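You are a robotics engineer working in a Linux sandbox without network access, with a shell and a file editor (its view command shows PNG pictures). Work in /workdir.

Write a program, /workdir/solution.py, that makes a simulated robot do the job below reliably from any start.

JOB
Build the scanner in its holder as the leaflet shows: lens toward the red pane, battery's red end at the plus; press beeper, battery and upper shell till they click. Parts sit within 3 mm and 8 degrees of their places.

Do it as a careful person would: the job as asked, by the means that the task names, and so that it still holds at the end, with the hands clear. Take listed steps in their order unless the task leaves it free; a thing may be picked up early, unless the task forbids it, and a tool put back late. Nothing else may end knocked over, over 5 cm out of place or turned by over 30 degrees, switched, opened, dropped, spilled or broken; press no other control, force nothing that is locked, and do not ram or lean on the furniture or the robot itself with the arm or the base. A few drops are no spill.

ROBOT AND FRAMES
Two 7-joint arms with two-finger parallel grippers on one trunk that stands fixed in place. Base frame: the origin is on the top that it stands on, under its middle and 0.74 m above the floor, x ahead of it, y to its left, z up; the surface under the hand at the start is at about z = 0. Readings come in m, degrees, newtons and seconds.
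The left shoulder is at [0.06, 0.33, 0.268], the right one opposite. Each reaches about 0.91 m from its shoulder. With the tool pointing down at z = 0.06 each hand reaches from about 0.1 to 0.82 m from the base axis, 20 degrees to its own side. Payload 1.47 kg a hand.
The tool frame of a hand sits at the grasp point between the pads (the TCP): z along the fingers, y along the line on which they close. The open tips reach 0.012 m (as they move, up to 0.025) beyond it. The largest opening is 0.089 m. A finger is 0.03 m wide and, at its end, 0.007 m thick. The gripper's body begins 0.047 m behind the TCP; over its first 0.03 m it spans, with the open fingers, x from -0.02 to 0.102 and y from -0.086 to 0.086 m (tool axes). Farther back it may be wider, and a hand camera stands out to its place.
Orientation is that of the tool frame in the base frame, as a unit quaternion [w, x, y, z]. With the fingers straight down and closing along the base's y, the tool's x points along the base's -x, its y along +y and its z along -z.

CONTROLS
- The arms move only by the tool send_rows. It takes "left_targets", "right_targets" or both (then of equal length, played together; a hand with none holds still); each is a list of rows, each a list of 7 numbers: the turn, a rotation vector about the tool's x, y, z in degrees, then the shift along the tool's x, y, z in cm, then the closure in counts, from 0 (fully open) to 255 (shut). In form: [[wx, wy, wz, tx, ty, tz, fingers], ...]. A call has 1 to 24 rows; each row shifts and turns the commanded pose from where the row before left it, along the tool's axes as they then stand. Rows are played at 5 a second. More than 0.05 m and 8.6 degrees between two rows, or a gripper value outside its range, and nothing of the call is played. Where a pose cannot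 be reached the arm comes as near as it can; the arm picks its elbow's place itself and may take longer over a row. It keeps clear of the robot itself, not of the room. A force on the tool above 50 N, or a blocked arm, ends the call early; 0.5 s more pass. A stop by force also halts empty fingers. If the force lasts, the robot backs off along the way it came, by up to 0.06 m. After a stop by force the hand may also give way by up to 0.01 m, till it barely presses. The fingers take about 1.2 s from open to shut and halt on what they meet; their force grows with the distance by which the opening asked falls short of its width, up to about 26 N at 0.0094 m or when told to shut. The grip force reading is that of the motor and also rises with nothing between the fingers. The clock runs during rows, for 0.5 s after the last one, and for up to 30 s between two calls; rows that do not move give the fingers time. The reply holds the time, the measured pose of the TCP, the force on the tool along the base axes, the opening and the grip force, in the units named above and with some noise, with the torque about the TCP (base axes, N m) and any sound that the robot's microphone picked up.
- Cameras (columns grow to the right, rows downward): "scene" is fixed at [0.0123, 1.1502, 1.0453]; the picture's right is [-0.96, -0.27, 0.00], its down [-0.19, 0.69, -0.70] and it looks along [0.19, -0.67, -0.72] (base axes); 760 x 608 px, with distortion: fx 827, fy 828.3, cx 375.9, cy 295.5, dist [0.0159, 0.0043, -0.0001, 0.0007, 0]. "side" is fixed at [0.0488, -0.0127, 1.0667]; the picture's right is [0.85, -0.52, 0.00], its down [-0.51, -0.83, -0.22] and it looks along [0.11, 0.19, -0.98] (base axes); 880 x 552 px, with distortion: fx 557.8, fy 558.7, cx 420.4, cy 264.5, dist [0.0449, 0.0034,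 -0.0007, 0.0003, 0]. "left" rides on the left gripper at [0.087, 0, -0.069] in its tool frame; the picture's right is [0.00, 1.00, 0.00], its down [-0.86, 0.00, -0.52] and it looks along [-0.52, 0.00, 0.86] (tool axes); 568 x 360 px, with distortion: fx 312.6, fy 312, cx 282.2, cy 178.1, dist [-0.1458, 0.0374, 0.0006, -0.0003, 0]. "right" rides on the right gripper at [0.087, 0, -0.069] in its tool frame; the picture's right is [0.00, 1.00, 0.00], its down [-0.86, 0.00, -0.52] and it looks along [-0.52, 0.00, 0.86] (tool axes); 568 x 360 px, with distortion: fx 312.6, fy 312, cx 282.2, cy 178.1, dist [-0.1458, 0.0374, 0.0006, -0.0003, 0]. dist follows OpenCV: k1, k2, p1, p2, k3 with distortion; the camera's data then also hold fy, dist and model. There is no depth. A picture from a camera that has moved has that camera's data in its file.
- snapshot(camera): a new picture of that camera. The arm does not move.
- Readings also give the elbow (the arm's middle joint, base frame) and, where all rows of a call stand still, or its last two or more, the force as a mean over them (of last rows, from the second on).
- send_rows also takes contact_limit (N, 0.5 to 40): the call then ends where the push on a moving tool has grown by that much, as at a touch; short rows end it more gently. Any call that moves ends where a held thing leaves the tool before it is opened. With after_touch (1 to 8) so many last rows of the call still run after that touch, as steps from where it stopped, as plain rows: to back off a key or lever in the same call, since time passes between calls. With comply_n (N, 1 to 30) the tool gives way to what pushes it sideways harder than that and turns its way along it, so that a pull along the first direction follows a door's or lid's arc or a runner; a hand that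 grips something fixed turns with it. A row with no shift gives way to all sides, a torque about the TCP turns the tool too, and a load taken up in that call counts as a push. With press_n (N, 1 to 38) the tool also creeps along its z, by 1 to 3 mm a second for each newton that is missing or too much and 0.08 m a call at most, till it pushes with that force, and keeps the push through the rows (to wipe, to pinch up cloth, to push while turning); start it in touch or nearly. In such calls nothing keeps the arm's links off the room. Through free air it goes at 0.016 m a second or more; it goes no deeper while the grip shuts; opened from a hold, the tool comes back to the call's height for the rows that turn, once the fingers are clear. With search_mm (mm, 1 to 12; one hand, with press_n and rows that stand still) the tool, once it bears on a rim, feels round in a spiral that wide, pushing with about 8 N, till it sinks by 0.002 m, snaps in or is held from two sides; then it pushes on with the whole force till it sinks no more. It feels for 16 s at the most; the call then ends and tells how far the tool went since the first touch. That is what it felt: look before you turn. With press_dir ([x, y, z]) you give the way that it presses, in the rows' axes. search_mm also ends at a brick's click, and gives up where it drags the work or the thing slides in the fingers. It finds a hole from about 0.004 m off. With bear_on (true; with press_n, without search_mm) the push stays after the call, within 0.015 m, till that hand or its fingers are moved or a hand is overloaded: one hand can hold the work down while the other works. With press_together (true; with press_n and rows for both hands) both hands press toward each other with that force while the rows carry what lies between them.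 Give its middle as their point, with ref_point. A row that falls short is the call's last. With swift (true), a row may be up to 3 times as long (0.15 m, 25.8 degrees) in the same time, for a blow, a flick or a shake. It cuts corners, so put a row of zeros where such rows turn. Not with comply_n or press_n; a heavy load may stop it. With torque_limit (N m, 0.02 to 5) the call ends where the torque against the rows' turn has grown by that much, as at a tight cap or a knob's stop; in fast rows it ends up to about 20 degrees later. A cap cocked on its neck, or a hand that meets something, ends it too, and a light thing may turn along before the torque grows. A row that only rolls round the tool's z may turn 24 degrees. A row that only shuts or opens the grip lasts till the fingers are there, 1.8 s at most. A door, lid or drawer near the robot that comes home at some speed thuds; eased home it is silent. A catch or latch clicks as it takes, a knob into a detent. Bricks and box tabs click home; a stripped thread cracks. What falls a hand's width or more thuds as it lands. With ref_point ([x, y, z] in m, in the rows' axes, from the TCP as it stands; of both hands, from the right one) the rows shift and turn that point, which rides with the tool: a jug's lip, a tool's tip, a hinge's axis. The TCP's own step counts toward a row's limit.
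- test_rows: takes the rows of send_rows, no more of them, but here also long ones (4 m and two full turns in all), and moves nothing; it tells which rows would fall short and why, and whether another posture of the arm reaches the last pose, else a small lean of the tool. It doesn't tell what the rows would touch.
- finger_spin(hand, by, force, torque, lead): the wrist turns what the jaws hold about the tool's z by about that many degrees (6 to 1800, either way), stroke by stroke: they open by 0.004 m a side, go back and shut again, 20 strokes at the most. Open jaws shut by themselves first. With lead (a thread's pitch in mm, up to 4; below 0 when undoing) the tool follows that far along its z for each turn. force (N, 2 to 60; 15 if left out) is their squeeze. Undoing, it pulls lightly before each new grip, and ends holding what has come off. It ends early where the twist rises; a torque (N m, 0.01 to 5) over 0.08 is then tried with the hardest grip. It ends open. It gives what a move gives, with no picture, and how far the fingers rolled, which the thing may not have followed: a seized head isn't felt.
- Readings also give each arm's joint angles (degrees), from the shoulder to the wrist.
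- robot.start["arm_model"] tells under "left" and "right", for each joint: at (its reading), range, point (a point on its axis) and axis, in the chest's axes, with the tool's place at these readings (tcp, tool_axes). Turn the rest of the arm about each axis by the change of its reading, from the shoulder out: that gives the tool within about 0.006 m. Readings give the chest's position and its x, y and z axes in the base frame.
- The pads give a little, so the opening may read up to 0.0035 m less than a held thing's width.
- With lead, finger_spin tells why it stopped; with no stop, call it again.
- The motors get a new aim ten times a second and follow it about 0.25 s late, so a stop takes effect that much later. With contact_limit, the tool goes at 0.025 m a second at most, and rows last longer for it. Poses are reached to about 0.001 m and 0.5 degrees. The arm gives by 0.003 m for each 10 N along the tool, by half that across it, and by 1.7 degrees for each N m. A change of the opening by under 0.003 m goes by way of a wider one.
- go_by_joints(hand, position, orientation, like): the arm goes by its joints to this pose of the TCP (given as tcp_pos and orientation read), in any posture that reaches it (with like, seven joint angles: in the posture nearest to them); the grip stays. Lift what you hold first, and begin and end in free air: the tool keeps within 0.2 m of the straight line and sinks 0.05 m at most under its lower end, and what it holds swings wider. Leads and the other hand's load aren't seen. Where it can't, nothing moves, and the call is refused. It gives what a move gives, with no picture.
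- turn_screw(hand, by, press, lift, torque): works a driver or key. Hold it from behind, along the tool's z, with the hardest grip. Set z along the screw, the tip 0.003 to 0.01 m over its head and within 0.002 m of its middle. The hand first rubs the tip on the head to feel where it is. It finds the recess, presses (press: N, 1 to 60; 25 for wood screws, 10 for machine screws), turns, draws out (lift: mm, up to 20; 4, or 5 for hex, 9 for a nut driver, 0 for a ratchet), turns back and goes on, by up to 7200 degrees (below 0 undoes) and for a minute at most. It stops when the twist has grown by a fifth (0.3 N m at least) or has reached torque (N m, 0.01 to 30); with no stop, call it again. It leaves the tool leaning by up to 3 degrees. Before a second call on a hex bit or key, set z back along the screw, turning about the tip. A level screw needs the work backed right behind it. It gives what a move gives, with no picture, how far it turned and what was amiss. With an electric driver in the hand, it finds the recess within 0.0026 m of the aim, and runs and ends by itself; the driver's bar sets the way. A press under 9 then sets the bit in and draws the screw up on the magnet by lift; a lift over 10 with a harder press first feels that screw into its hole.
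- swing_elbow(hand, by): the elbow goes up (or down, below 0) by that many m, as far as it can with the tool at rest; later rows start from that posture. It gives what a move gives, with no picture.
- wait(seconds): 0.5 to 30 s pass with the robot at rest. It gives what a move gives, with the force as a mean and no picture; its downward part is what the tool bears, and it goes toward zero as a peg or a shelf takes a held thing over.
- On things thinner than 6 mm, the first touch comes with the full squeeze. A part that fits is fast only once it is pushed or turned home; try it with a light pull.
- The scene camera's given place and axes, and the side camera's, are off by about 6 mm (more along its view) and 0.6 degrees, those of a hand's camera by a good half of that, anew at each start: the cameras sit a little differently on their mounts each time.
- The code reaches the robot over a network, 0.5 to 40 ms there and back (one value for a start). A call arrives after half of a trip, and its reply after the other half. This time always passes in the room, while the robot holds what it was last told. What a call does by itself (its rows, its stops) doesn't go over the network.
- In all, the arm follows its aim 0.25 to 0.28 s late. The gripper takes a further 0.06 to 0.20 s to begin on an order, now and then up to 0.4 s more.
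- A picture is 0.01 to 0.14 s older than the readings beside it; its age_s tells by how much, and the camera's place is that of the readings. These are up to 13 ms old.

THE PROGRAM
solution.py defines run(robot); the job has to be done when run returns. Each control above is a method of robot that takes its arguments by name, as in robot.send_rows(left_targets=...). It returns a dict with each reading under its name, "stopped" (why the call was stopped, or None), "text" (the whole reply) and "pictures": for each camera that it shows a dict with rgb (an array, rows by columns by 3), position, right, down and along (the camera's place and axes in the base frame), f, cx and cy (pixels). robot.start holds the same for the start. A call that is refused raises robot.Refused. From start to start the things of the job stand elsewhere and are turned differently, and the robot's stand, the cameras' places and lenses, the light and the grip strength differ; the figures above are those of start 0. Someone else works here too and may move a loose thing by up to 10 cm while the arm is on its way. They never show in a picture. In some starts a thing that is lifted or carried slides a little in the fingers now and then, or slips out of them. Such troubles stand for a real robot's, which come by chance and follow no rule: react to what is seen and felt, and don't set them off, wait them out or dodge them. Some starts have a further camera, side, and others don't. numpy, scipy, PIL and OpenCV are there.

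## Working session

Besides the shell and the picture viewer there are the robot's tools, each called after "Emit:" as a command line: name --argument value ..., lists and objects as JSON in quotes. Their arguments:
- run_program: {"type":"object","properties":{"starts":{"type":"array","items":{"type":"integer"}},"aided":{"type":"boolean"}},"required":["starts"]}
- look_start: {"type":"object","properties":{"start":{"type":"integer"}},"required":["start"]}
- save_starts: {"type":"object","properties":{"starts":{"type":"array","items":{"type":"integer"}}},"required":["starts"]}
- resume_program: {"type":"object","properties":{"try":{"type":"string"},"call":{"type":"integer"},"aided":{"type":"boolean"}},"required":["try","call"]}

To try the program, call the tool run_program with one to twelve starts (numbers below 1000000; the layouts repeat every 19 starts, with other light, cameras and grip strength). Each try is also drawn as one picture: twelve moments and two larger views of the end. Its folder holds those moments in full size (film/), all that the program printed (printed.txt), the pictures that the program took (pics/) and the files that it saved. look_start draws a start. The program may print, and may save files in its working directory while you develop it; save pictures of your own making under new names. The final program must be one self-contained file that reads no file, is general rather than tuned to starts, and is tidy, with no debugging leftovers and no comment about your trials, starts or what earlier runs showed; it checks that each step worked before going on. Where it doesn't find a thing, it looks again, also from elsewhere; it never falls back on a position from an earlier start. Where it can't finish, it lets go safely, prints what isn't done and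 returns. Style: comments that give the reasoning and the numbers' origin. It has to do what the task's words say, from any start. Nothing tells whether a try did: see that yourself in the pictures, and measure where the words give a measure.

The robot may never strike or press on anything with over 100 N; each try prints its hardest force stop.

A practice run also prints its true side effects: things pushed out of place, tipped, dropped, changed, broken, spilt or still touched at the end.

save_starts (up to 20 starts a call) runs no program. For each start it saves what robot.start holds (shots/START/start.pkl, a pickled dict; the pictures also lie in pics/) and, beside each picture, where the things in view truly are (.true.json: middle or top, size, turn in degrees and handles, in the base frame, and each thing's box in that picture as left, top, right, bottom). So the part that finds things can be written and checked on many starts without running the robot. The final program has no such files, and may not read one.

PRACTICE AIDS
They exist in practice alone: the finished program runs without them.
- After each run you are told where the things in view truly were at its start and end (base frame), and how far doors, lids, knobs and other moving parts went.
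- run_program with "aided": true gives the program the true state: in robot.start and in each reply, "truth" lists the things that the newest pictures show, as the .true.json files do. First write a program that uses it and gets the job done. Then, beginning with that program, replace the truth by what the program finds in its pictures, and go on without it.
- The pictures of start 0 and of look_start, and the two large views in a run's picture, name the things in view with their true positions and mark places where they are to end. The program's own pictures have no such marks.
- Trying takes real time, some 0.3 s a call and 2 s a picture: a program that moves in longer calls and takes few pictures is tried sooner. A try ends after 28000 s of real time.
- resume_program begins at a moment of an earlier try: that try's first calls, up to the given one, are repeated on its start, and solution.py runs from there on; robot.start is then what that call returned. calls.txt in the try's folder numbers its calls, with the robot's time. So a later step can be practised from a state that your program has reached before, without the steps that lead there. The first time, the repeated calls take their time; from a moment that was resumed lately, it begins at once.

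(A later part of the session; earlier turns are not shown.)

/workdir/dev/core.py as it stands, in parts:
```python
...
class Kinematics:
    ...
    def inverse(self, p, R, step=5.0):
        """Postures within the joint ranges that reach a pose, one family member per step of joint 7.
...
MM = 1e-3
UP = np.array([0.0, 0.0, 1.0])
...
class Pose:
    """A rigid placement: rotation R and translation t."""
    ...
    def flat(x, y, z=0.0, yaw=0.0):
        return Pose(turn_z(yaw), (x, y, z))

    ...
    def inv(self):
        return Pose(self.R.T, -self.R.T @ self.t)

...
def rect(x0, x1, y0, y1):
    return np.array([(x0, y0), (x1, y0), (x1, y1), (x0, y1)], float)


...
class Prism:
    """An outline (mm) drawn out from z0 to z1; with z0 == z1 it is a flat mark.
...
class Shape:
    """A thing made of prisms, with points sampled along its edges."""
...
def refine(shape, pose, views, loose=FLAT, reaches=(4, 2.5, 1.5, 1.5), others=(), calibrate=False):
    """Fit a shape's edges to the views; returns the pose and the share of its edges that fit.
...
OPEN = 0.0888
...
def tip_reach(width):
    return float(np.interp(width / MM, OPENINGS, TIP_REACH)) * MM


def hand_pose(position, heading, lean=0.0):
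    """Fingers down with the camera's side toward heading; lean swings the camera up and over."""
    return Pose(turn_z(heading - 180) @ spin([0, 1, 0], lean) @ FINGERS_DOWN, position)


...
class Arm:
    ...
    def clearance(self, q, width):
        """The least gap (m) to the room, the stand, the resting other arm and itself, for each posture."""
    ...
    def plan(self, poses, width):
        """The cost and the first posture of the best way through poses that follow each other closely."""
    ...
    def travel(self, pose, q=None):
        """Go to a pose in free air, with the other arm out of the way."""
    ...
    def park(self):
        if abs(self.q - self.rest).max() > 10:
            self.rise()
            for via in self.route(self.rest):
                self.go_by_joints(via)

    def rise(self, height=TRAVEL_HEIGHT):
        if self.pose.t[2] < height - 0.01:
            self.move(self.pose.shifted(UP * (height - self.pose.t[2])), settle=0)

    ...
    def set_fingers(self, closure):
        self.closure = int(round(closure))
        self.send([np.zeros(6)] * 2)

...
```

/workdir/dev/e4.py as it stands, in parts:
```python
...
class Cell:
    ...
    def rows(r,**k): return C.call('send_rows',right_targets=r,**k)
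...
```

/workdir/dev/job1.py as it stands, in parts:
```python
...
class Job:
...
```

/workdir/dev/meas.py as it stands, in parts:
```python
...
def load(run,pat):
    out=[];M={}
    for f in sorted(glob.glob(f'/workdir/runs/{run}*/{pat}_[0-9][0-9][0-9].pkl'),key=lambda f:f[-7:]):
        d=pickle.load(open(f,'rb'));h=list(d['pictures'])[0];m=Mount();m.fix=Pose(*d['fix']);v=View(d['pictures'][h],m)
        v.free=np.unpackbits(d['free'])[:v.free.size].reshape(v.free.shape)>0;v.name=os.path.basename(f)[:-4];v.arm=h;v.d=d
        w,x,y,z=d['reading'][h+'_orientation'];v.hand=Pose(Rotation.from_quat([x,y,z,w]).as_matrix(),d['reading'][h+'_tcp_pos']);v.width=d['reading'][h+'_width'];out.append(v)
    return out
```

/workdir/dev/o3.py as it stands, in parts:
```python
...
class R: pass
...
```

View /tmp/a.png

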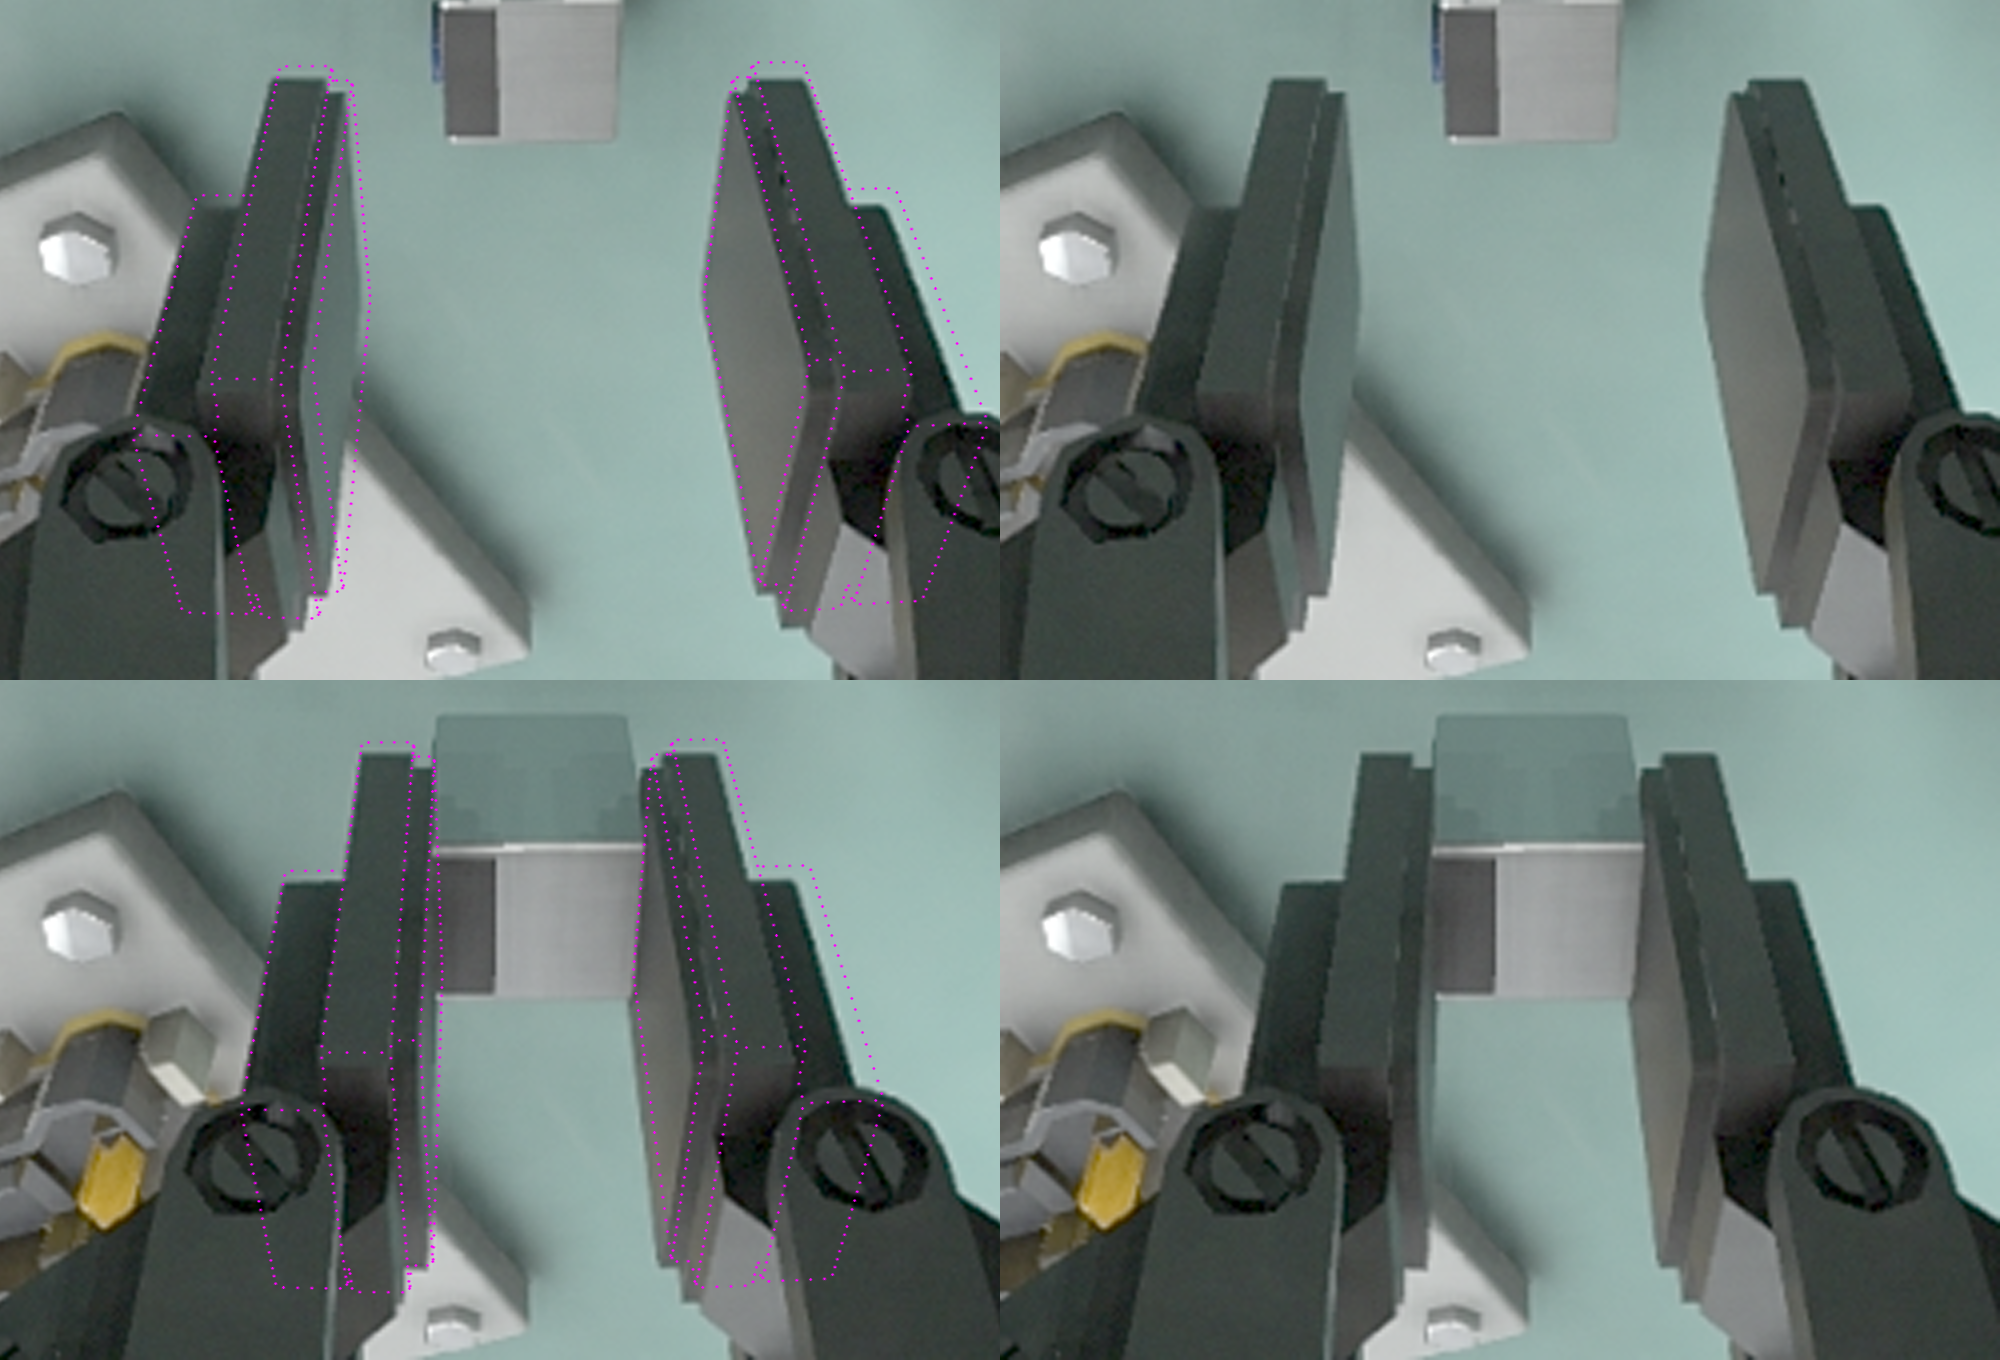

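```bash
cd /workdir/dev; cat > f3.py <<'E'
from meas import *
def fingers(w,a=15,b=14,pad=2,th=7.0,L=38):
    t=tip_reach(w)/MM;h=w/MM/2
    P=[]
    for s in (1,-1):
        P+=[Prism(rect(-a,a,s*(h+pad),s*(h+th)),t-L,t,edges='tu'),Prism(rect(-b,b,s*h,s*(h+pad)),t-L+1.5,t-1,edges='tbu')]
    return P
V=load('006','holder')+load('006','lowershell')[:4]+load('007','*')[::3]
F={'left':load('007','*')[0].mount.fix,'right':V[5].mount.fix}
# right mount from log
F['right']=Pose(Rotation.from_rotvec([-0.27,-0.24,0.61],degrees=True).as_matrix(),np.array([2.45,1.56,-3.68])*MM)
C0=Pose(Rotation.from_euler('xyz',[-31.14,0,90],degrees=True).as_matrix(),np.array([86.6,0.15,-68.8])*MM).inv()
def show(p): return f"{p.t*1000} {Rotation.from_matrix(p.R).as_rotvec(degrees=True)}"
if __name__=='__main__':
  for v in V:
    v.mount.fix=F[v.arm];v.free[:]=True;v.free[300:]=False;H=v.given*C0;T=Pose(t=(0,0,.02))
    sh=Shape(fingers(v.width));p,s=refine(sh,H,[v],(3,3,3,2,2,2),(4,3,2,1.5,1.5,1.5));print(v.name,v.arm,v.width,show((H*T).inv()*p*T),round(s,2))
E
python3 f3.py
```

```text
holder_007 right 0.0889 [ 0.54  0.13 -0.58] [-0.12 -0.47  0.28] 0.81
holder_008 right 0.0889 [ 0.61  0.15 -0.59] [-0.13 -0.44  0.29] 0.73
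holder_009 right 0.0889 [ 0.63  0.11 -0.56] [-0.16 -0.35  0.17] 0.7
holder_010 right 0.0889 [ 0.53  0.14 -0.52] [-0.05 -0.29  0.31] 0.79
holder_011 right 0.0889 [ 0.7   0.18 -0.52] [ 0.01 -0.18  0.56] 0.78
holder_012 left 0.0886 [ 0.81 -0.4  -0.75] [-0.22 -0.29  0.24] 0.81
holder_013 left 0.0886 [ 0.79 -0.37 -0.76] [-0.26 -0.2   0.3 ] 0.72
holder_014 left 0.0886 [ 0.96 -0.33 -0.76] [-0.19 -0.11  0.39] 0.76
holder_015 left 0.0886 [ 0.85 -0.37 -0.79] [-0.18 -0.32  0.3 ] 0.75
holder_016 left 0.0886 [ 0.75 -0.34 -0.78] [-0.14 -0.47  0.32] 0.73
lowershell_017 left 0.052 [ 0.53 -0.32 -0.47] [-0.22 -0.27  0.19] 0.79
lowershell_018 left 0.052 [ 0.51 -0.29 -0.45] [-0.2  -0.26  0.19] 0.78
lowershell_019 left 0.0362 [-1.43  0.04  0.27] [-0.56 -0.12 -0.17] 0.69
lowershell_020 left 0.0362 [-1.91  0.21  0.98] [-0.98 -1.34  0.01] 0.67
scanengine_001 left 0.0366 [ 1.02 -0.41 -2.82] [-0.23 -0.56  0.49] 0.85
scanengine_004 left 0.021 [-1.69 -0.23  0.87] [-0.28 -0.18  0.93] 0.71
redpane_007 left 0.046 [ 0.64 -0.32 -0.78] [-0.17 -0.07  0.5 ] 0.8
redpane_010 left 0.0298 [-1.28 -0.25 -0.02] [-0.33 -1.39  0.74] 0.76
lamplens_013 left 0.03 [ 0.18 -0.38 -1.63] [-0.23 -1.62  0.54] 0.85
lamplens_016 left 0.0139 [-2.23 -0.23  1.78] [0.04 0.23 0.64] 0.74
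board_019 left 0.0301 [ 0.3  -0.36 -1.88] [-0.21 -0.41  0.59] 0.83
board_022 left 0.0141 [-2.33 -0.05  2.25] [-0.21  0.95  0.41] 0.69
```

```bash
cd /workdir/dev; ls ../runs/007_start4/*.pk; cat > e5.py <<'E'
def probe(arm,start,end,tag):
    """test a line from the present pose via start to end"""
    now=arm.pose;rows=[]
    def row(a,b): return [*Rotation.from_matrix(a.R.T@b.R).as_rotvec(degrees=True),*(100*a.R.T@(b.t-a.t)),arm.closure]
    rows.append(row(now,start));n=23
    for k in range(n): rows.append(row(Pose(start.R,start.t+(end-start.t)*k/n),Pose(start.R,start.t+(end-start.t)*(k+1)/n)))
    try: r=arm.cell.robot.test_rows(**{arm.name+'_targets':[[float(x) for x in r] for r in rows]})
    except Exception as e: print(tag,'REF',e);return
    print(tag,r['text'][:900].replace('\n',' | '),[k for k in r])
def run(robot):
    job=Job(robot);L,R=job.arms
    for a in job.arms: a.rise(.32);a.rest=a.q
    for a in job.arms: a.rest=a.plan([hand_pose((.26,.53*a.side,.25),45*a.side)],OPEN)[1];print(a.rest)
    L.closure=R.closure=150
    L.set_fingers(150);R.set_fingers(150)
    job.cell.leaflet=Pose.flat(.508,.07,0,-90)
    L.travel(hand_pose((.25,-.1,.125),0))
    B=np.array([.06,-.33,0])
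    for z in (.125,.04):
      for ang in (90,50):
        d=np.array([np.cos(np.radians(ang)),np.sin(np.radians(ang)),0])
        probe(L,hand_pose(B+d*.29+UP*z,ang-20),B+d*.06+UP*z,f'L toward right base z{z} from {ang} (row k at r={.30}-k cm)')
    probe(L,hand_pose((.23,0,.04),0),np.array([0,0,.04]),'L toward stand x=24-k')
    R.travel(hand_pose((.35,-.33,.125),0))
    probe(R,hand_pose((.35,-.33,.04),0),np.array([.12,-.33,.04]),'R own base r=30-k')
    probe(R,hand_pose((.23,0,.04),0),np.array([0,0,.04]),'R toward stand x=24-k')
E
(cat core.py job1.py e5.py) > ../solution.py
```

```text
../runs/007_start4/state115.pk
../runs/007_start4/state139.pk
../runs/007_start4/state163.pk
../runs/007_start4/state63.pk
../runs/007_start4/state89.pk
```

Emit:
run_program --starts '[4]' --aided true

```text
start 4: the program ran to its end; ended at 21 s after 16 calls; force stops 0; side effects: none; picture: runs/008_start4/film.png
truly, at the start (base frame, m): lower scanner shell middle [0.396, 0.206, 0.011], turned 43.0 degrees; red scanner pane middle [0.268, -0.075, 0.02], turned -94.0 degrees; green lamp lens middle [0.313, -0.078, 0.02], turned -94.0 degrees; charging contact plate middle [0.357, -0.08, 0.02], turned -94.0 degrees; scan engine middle [0.141, -0.017, 0.011], turned 156.0 degrees; green circuit board middle [0.289, -0.271, 0.009], turned 171.0 degrees; white trigger switch middle [0.31, -0.319, 0.011], turned -104.0 degrees; orange trigger middle [0.458, -0.25, 0.011], turned -93.0 degrees; black beeper middle [0.161, -0.201, 0.008], turned -22.0 degrees; blue battery middle [0.309, -0.131, 0.017], turned -94.0 degrees; upper scanner shell middle [0.462, 0.436, 0.009], turned -145.0 degrees; leaflet middle [0.604, 0.07, 0.133], turned -90.0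 degrees; small parts rack middle [0.311, -0.102, 0.008], turned -94.0 degrees
truly, at the end (base frame, m): lower scanner shell middle [0.396, 0.206, 0.011], turned 43.0 degrees; red scanner pane middle [0.268, -0.075, 0.02], turned -94.0 degrees; green lamp lens middle [0.313, -0.078, 0.02], turned -94.0 degrees; charging contact plate middle [0.357, -0.08, 0.02], turned -94.0 degrees; scan engine middle [0.141, -0.017, 0.011], turned 156.0 degrees; green circuit board middle [0.289, -0.271, 0.009], turned 171.0 degrees; white trigger switch middle [0.31, -0.319, 0.011], turned -104.0 degrees; orange trigger middle [0.458, -0.25, 0.011], turned -93.0 degrees; black beeper middle [0.161, -0.201, 0.008], turned -22.0 degrees; blue battery middle [0.309, -0.131, 0.017], turned -94.0 degrees; upper scanner shell middle [0.462, 0.436, 0.009], turned -145.0 degrees; small parts rack middle [0.311, -0.102, 0.008], turned -94.0 degrees
[-44.98 -38.82  -0.01 146.86  -0.01  71.97   0.  ]
[-45.   -38.82  -0.   146.87  -0.    71.96   0.  ]
L toward right base z0.125 from 90 (row k at r=0.3-k cm) left hand would fall short: row 11, 12, 13, 14, 15, 16, 17, 18, 19, 20, 21, 22, 23, 24 (row 11: the arm would meet the other arm; short by 0.008 m and 0.0 degrees; no clear posture reaches the last pose from here) ['stopped', 'text', 'left hand would fall short', 'truth', 'pictures']
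L toward right base z0.125 from 50 (row k at r=0.3-k cm) left hand would fall short: row 12, 13, 14, 15, 16, 17, 18, 19, 20, 21, 22, 23, 24 (row 12: the arm would meet the other arm; short by 0.01 m and 0.0 degrees; no clear posture reaches the last pose from here) ['stopped', 'text', 'left hand would fall short', 'truth', 'pictures']
L toward right base z0.04 from 90 (row k at r=0.3-k cm) left hand would fall short: row 1, 2, 3, 4, 5, 12, 13, 14, 15, 16, 17, 18, 19, 20, 21, 22, 23, 24 (row 1: the arm would meet the robot's body; short by 0.03 m and 10.0 degrees; no clear posture reaches the last pose from here) ['stopped', 'text', 'left hand would fall short', 'truth', 'pictures']
L toward right base z0.04 from 50 (row k at r=0.3-k cm) left hand would fall short: row 13, 14, 15, 16, 17, 18, 19, 20, 21, 22, 23, 24 (row 13: the arm would meet the other arm; short by 0.009 m and 0.0 degrees; no clear posture reaches the last pose from here) ['stopped', 'text', 'left hand would fall short', 'truth', 'pictures']
L toward stand x=24-k left hand would fall short: row 18, 19, 20, 21, 22, 23, 24 (row 18: the arm would meet the robot's body; short by 0.009 m and 0.0 degrees; no clear posture reaches the last pose from here) ['stopped', 'text', 'left hand would fall short', 'truth', 'pictures']
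R own base r=30-k right hand would fall short: row 14, 15, 16, 17, 18, 19, 20, 21, 22, 23, 24 (row 14: joint 2, 4 at its end (1 is at the shoulder); short by 0.012 m and 0.0 degrees; no clear posture reaches the last pose from here) ['stopped', 'text', 'right hand would fall short', 'truth', 'pictures']
R toward stand x=24-k right hand would fall short: row 18, 19, 20, 21, 22, 23, 24 (row 18: the arm would meet the robot's body; short by 0.01 m and 0.0 degrees; no clear posture reaches the last pose from here) ['stopped', 'text', 'right hand would fall short', 'truth', 'pictures']
```

```bash
cd /workdir; cat runs/008_start4/printed.txt
```

```text
[-44.98 -38.82  -0.01 146.86  -0.01  71.97   0.  ]
[-45.   -38.82  -0.   146.87  -0.    71.96   0.  ]
L toward right base z0.125 from 90 (row k at r=0.3-k cm) left hand would fall short: row 11, 12, 13, 14, 15, 16, 17, 18, 19, 20, 21, 22, 23, 24 (row 11: the arm would meet the other arm; short by 0.008 m and 0.0 degrees; no clear posture reaches the last pose from here) ['stopped', 'text', 'left hand would fall short', 'truth', 'pictures']
L toward right base z0.125 from 50 (row k at r=0.3-k cm) left hand would fall short: row 12, 13, 14, 15, 16, 17, 18, 19, 20, 21, 22, 23, 24 (row 12: the arm would meet the other arm; short by 0.01 m and 0.0 degrees; no clear posture reaches the last pose from here) ['stopped', 'text', 'left hand would fall short', 'truth', 'pictures']
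L toward right base z0.04 from 90 (row k at r=0.3-k cm) left hand would fall short: row 1, 2, 3, 4, 5, 12, 13, 14, 15, 16, 17, 18, 19, 20, 21, 22, 23, 24 (row 1: the arm would meet the robot's body; short by 0.03 m and 10.0 degrees; no clear posture reaches the last pose from here) ['stopped', 'text', 'left hand would fall short', 'truth', 'pictures']
L toward right base z0.04 from 50 (row k at r=0.3-k cm) left hand would fall short: row 13, 14, 15, 16, 17, 18, 19, 20, 21, 22, 23, 24 (row 13: the arm would meet the other arm; short by 0.009 m and 0.0 degrees; no clear posture reaches the last pose from here) ['stopped', 'text', 'left hand would fall short', 'truth', 'pictures']
L toward stand x=24-k left hand would fall short: row 18, 19, 20, 21, 22, 23, 24 (row 18: the arm would meet the robot's body; short by 0.009 m and 0.0 degrees; no clear posture reaches the last pose from here) ['stopped', 'text', 'left hand would fall short', 'truth', 'pictures']
R own base r=30-k right hand would fall short: row 14, 15, 16, 17, 18, 19, 20, 21, 22, 23, 24 (row 14: joint 2, 4 at its end (1 is at the shoulder); short by 0.012 m and 0.0 degrees; no clear posture reaches the last pose from here) ['stopped', 'text', 'right hand would fall short', 'truth', 'pictures']
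R toward stand x=24-k right hand would fall short: row 18, 19, 20, 21, 22, 23, 24 (row 18: the arm would meet the robot's body; short by 0.01 m and 0.0 degrees; no clear posture reaches the last pose from here) ['stopped', 'text', 'right hand would fall short', 'truth', 'pictures']
```

```bash
cd /workdir/dev; cat > e6.py <<'E'
def run(robot):
    job=Job(robot);L,R=job.arms
    for a in job.arms: a.rise(.32);a.rest=a.q
    for a in job.arms: a.rest=a.plan([hand_pose((.26,.53*a.side,.25),45*a.side)],OPEN)[1]
    L.closure=R.closure=150
    L.set_fingers(150);R.set_fingers(150)
    job.cell.leaflet=Pose.flat(.508,.07,0,-90)
    L.park();R.park();rng=np.random.default_rng(1);out=[];t0=time.time()
    while len(out)<900 and time.time()-t0<420:
        arm=job.arms[rng.integers(2)];kind=rng.integers(5)
        c,r=((.06,-.33),rng.uniform(.075,.2)) if kind<4 else ((0,0),rng.uniform(.06,.15))
        ang=rng.uniform(-60,120) if kind<4 else rng.uniform(-90,90)
        P=np.array([c[0]+r*np.cos(np.radians(ang)),c[1]+r*np.sin(np.radians(ang)),.012]);hd=rng.uniform(0,360);lean=rng.choice([-45,-30,-15,0,0,15,30,45]);back=rng.choice([.025,.025,.09])
        g=hand_pose(P,hd,float(lean))*Pose(t=(0,0,-back));q=arm.kin.inverse(g.t,g.R)
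        if not len(q) or not -0.015<arm.clearance(q,.037).max()<0.07: continue
        a=arm.pose;row=[*Rotation.from_matrix(a.R.T@g.R).as_rotvec(degrees=True),*(100*a.R.T@(g.t-a.t)),150]
        t=robot.test_rows(**{arm.name+'_targets':[[float(x) for x in row]]})['text'];out.append((arm.name,g.R,g.t,kind,hd,lean,t))
    pickle.dump((out,job.cell.reading),open('probe.pk','wb'));print(len(out),time.time()-t0)
    for o in out[:12]: print(o[-1])
E
(cat core.py job1.py e6.py) > ../solution.py
```

```text
(no output)
```

Emit:
run_program --starts '[4]' --aided true

```text
start 4: the program ran to its end; ended at 31 s after 824 calls; force stops 0; side effects: none; picture: runs/009_start4/film.png
truly, at the start (base frame, m): lower scanner shell middle [0.396, 0.206, 0.011], turned 43.0 degrees; red scanner pane middle [0.268, -0.075, 0.02], turned -94.0 degrees; green lamp lens middle [0.313, -0.078, 0.02], turned -94.0 degrees; charging contact plate middle [0.357, -0.08, 0.02], turned -94.0 degrees; scan engine middle [0.141, -0.017, 0.011], turned 156.0 degrees; green circuit board middle [0.289, -0.271, 0.009], turned 171.0 degrees; white trigger switch middle [0.31, -0.319, 0.011], turned -104.0 degrees; orange trigger middle [0.458, -0.25, 0.011], turned -93.0 degrees; black beeper middle [0.161, -0.201, 0.008], turned -22.0 degrees; blue battery middle [0.309, -0.131, 0.017], turned -94.0 degrees; upper scanner shell middle [0.462, 0.436, 0.009], turned -145.0 degrees; leaflet middle [0.604, 0.07, 0.133], turned -90.0 degrees; small parts rack middle [0.311, -0.102, 0.008], turned -94.0 degrees
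truly, at the end (base frame, m): lower scanner shell middle [0.396, 0.206, 0.011], turned 43.0 degrees; red scanner pane middle [0.268, -0.075, 0.02], turned -94.0 degrees; green lamp lens middle [0.313, -0.078, 0.02], turned -94.0 degrees; charging contact plate middle [0.357, -0.08, 0.02], turned -94.0 degrees; scan engine middle [0.141, -0.017, 0.011], turned 156.0 degrees; green circuit board middle [0.289, -0.271, 0.009], turned 171.0 degrees; white trigger switch middle [0.31, -0.319, 0.011], turned -104.0 degrees; orange trigger middle [0.458, -0.25, 0.011], turned -93.0 degrees; black beeper middle [0.161, -0.201, 0.008], turned -22.0 degrees; blue battery middle [0.309, -0.131, 0.017], turned -94.0 degrees; upper scanner shell middle [0.462, 0.436, 0.009], turned -145.0 degrees
818 420.6194941997528
every row is in reach
every row is in reach
right hand would fall short: row 1 (row 1: the arm would meet the robot's body; short by 0.205 m and 50.0 degrees; another posture of the arm reaches the last pose)
left hand would fall short: row 1 (row 1: the arm would meet the other arm; short by 0.045 m and 5.0 degrees; no clear posture reaches the last pose from here; it does with the tool turned by [-15.0, 0.0, 3.0] degrees about the base axes)
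right hand would fall short: row 1 (row 1: the arm would meet the robot's body; short by 0.249 m and 31.0 degrees; another posture of the arm reaches the last pose)
right hand would fall short: row 1 (row 1: the arm would meet the robot's body; short by 0.279 m and 99.0 degrees; another posture of the arm reaches the last pose)
right hand would fall short: row 1 (row 1: the arm would meet the robot's body; short by 0.272 m and 11.0 degrees; no clear posture reaches the last pose from here; it does with the tool turned by [-4.0, -14.0, 0.0] degrees about the base axes)
right hand would fall short: row 1 (row 1: the arm would meet the robot's body; short by 0.253 m and 110.0 degrees; another posture of the arm reaches the last pose)
right hand would fall short: row 1 (row 1: the arm would meet the robot's body; short by 0.221 m and 51.0 degrees; no clear posture reaches the last pose from here)
right hand would fall short: row 1 (row 1: joint 2, 4 at its end (1 is at the shoulder); short by 0.09 m and 21.0 degrees; no clear posture reaches the last pose from here; it does with the tool turned by [-4.0, 15.0, 0.0] degrees about the base axes)
left hand would fall short: row 1 (row 1: the arm would meet the robot's body; short by 0.036 m and 4.0 degrees; another posture of the arm reaches the last pose)
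right hand would fall short: row 1 (row 1: the arm would meet the robot's body; short by 0.274 m and 40.0 degrees; no clear posture reaches the last pose from here; it does with the tool turned by [-5.0, -13.0, -4.0] degrees about the base axes)
```

```bash
cd /workdir/dev; ls -la; cat mk.sh; wc -l *.py; cat hdr.py kin0.py
```

```text
total 284
drwxr-xr-x 2 agent agent  4096 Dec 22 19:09 .
drwxr-xr-x 7 agent agent  4096 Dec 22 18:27 ..
-rw-r--r-- 1 agent agent  4900 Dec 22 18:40 arm0.py
-rw-r--r-- 1 agent agent 14005 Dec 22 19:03 arm1.py
-rw-r--r-- 1 agent agent  2120 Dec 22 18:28 ba2.py
-rw-r--r-- 1 agent agent 38985 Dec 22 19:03 core.py
-rw-r--r-- 1 agent agent   508 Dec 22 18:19 e1.py
-rw-r--r-- 1 agent agent  1508 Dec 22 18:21 e2.py
-rw-r--r-- 1 agent agent  1521 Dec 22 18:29 e3.py
-rw-r--r-- 1 agent agent  2314 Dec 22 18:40 e4.py
-rw-r--r-- 1 agent agent  1541 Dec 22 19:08 e5.py
-rw-r--r-- 1 agent agent  1359 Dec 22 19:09 e6.py
-rw-r--r-- 1 agent agent   374 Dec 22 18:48 f1.py
-rw-r--r-- 1 agent agent   614 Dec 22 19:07 f2.py
-rw-r--r-- 1 agent agent  1009 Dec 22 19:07 f3.py
-rw-r--r-- 1 agent agent     0 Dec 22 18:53 find0.py
-rw-r--r-- 1 agent agent  6492 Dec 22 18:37 h1.pk
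-rw-r--r-- 1 agent agent  5230 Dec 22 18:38 h2.pk
-rw-r--r-- 1 agent agent    75 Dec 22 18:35 hdr.py
-rw-r--r-- 1 agent agent  3446 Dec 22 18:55 holders.pk
-rw-r--r-- 1 agent agent  9677 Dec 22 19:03 job1.py
-rw-r--r-- 1 agent agent   176 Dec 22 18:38 k003L.npy
-rw-r--r-- 1 agent agent  4459 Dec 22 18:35 kin.py
-rw-r--r-- 1 agent agent  4384 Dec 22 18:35 kin0.py
-rw-r--r-- 1 agent agent  1018 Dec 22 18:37 m1.py
-rw-r--r-- 1 agent agent   954 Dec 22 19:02 m10.py
-rw-r--r-- 1 agent agent  1191 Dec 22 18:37 m2.py
-rw-r--r-- 1 agent agent   453 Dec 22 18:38 m3.py
-rw-r--r-- 1 agent agent  2137 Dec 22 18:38 m4.py
-rw-r--r-- 1 agent agent   366 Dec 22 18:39 m5.py
-rw-r--r-- 1 agent agent  1455 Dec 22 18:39 m6.py
-rw-r--r-- 1 agent agent   778 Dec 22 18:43 m7.py
-rw-r--r-- 1 agent agent  1433 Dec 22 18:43 m8.py
-rw-r--r-- 1 agent agent  2050 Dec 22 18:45 m9.py
-rw-r--r-- 1 agent agent  7061 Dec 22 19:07 meas.py
-rwxr-xr-x 1 agent agent    92 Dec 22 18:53 mk.sh
-rw-r--r-- 1 agent agent  4625 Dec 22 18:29 mv.py
-rw-r--r-- 1 agent agent   802 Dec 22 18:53 o1.py
-rw-r--r-- 1 agent agent   543 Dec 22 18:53 o2.py
-rw-r--r-- 1 agent agent  2507 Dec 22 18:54 o3.py
-rw-r--r-- 1 agent agent   850 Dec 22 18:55 o4.py
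-rw-r--r-- 1 agent agent  7324 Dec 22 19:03 parts0.py
-rw-r--r-- 1 agent agent   308 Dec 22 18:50 r003.pk
-rw-r--r-- 1 agent agent   761 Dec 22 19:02 show.py
-rw-r--r-- 1 agent agent 13197 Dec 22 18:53 vis0.py
-rw-r--r-- 1 agent agent  4148 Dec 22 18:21 xlib.py
#!/bin/bash
cd /workdir/dev
cat hdr.py kin0.py vis0.py find0.py parts0.py arm1.py > core.py
    94 arm0.py
   284 arm1.py
    39 ba2.py
   789 core.py
     9 e1.py
    24 e2.py
    27 e3.py
    38 e4.py
    26 e5.py
    19 e6.py
     7 f1.py
    13 f2.py
    17 f3.py
     0 find0.py
     3 hdr.py
   139 job1.py
   101 kin.py
    98 kin0.py
    13 m1.py
    14 m10.py
    23 m2.py
    11 m3.py
    24 m4.py
     8 m5.py
    23 m6.py
    14 m7.py
    15 m8.py
    25 m9.py
   112 meas.py
    77 mv.py
    14 o1.py
    10 o2.py
    40 o3.py
    12 o4.py
   118 parts0.py
    10 show.py
   286 vis0.py
    75 xlib.py
  2651 total
import numpy as np
import cv2
from scipy.spatial.transform import Rotation
def unit(v):
    v = np.asarray(v, float)
    return v / np.maximum(np.linalg.norm(v, axis=-1, keepdims=True), 1e-12)


def spin(axis, angle):
    """Rotation matrices about an axis (angle in degrees; both may be stacks)."""
    vec = np.asarray(axis, float) * np.radians(angle)[..., None]
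    return Rotation.from_rotvec(vec.reshape(-1, 3)).as_matrix().reshape(vec.shape[:-1] + (3, 3))


def apply(R, v):
    return np.einsum("...ij,...j->...i", R, v)


def dot(a, b):
    return (a * b).sum(-1)


def wrap(angle, period=360.0):
    return (angle + period / 2) % period - period / 2


def angle_about(axis, a, b):
    """The turn about an axis, in degrees, that takes a to b."""
    return np.degrees(np.arctan2(dot(axis, np.cross(a, b)), dot(a, b) - dot(a, axis) * dot(b, axis)))


class Kinematics:
    """Forward and inverse kinematics of one arm, from the robot's own arm model."""

    def __init__(self, model, chest, chest_axes):
        frame = np.array(chest_axes, float).T
        self.at = np.array(model["at"], float)
        self.low, self.high = np.array(model["range"], float).T
        self.points = np.array(model["point"], float) @ frame.T + chest
        self.axes = unit(np.array(model["axis"], float) @ frame.T)
        self.tcp = frame @ np.array(model["tcp"], float) + chest
        self.tool = Rotation.from_matrix(frame @ np.array(model["tool_axes"], float).T).as_matrix()
        self.shoulder = self.points[0]

    def links(self, q):
        """The motion (R, t) of each link away from the model's posture, for a stack of postures."""
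        turns = spin(self.axes, np.asarray(q, float) - self.at)
        R, t, out = np.eye(3), np.zeros(3), []
        for j in range(7):
            turn = turns[..., j, :, :]
            t = t + apply(R, self.points[j] - apply(turn, self.points[j]))
            R = R @ turn
            out.append((R, t))
        return out

    def forward(self, q):
        R, t = self.links(q)[6]
        return apply(R, self.tcp) + t, R @ self.tool

    def inverse(self, p, R, step=5.0):
        """Postures within the joint ranges that reach a pose, one family member per step of joint 7.

        With joint 7 given, the wrist's middle is known. Its distance from the shoulder gives the
        elbow's angle, and the elbow's swing follows from axes 5 and 6 being square to each other.
        """
        a, S, E, W0 = self.axes, self.shoulder, self.points[3], self.points[4]
        q7 = np.arange(self.low[6], self.high[6] + 1e-6, step)
        back = spin(a[6], self.at[6] - q7)
        G = R @ self.tool.T @ back
        W = p + apply(R @ self.tool.T, apply(back, W0 - self.points[6]) + self.points[6] - self.tcp)
        upper, fore = S - E, W0 - E
        lu, lf = np.linalg.norm(upper), np.linalg.norm(fore)
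        cosine = (lu ** 2 + lf ** 2 - dot(W - S, W - S)) / (2 * lu * lf)
        now = angle_about(a[3], upper, fore)
        d4 = np.sign(now) * np.degrees(np.arccos(np.clip(cosine, -1, 1))) - now
        R4 = spin(a[3], d4)
        u, v = unit(apply(R4, fore) - upper), unit(W - S)
        n = unit(np.cross(u, v))
        R0 = spin(n, angle_about(n, u, v))
        f, a6 = apply(R0 @ R4, a[4]), apply(G, a[5])
        C = dot(f, v) * dot(a6, v)
        A, B = dot(f, a6) - C, dot(np.cross(v, f), a6)
        ratio = -C / np.maximum(np.hypot(A, B), 1e-9)
        valid = (abs(cosine) < 1) & (abs(ratio) < 1)
        found = []
        for swing in (1, -1):
            R3 = spin(v, np.degrees(np.arctan2(B, A) + swing * np.arccos(np.clip(ratio, -1, 1)))) @ R0
            rest = np.swapaxes(R3 @ R4, 1, 2) @ G
            d5 = angle_about(a[4], a[5], apply(rest, a[5]))
            d6 = angle_about(a[5], a[4], apply(spin(a[4], -d5) @ rest, a[4]))
            a3 = apply(R3, a[2])
            for sign in (1, -1):
                d2 = sign * np.degrees(np.arccos(np.clip(dot(a[0], a3), -1, 1))) - self.at[1]
                R2 = spin(a[1], d2)
                d1 = angle_about(a[0], apply(R2, a[2]), a3)
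                d3 = angle_about(a[2], a[1], apply(np.swapaxes(spin(a[0], d1) @ R2, 1, 2) @ R3, a[1]))
                q = self.at + np.stack([d1, d2, d3, d4, d5, d6, q7 - self.at[6]], 1)
                middle = (self.low + self.high) / 2
                q = middle + wrap(q - middle)
                found.append(q[valid & np.all((q >= self.low) & (q <= self.high), 1)])
        return np.vstack(found)
```

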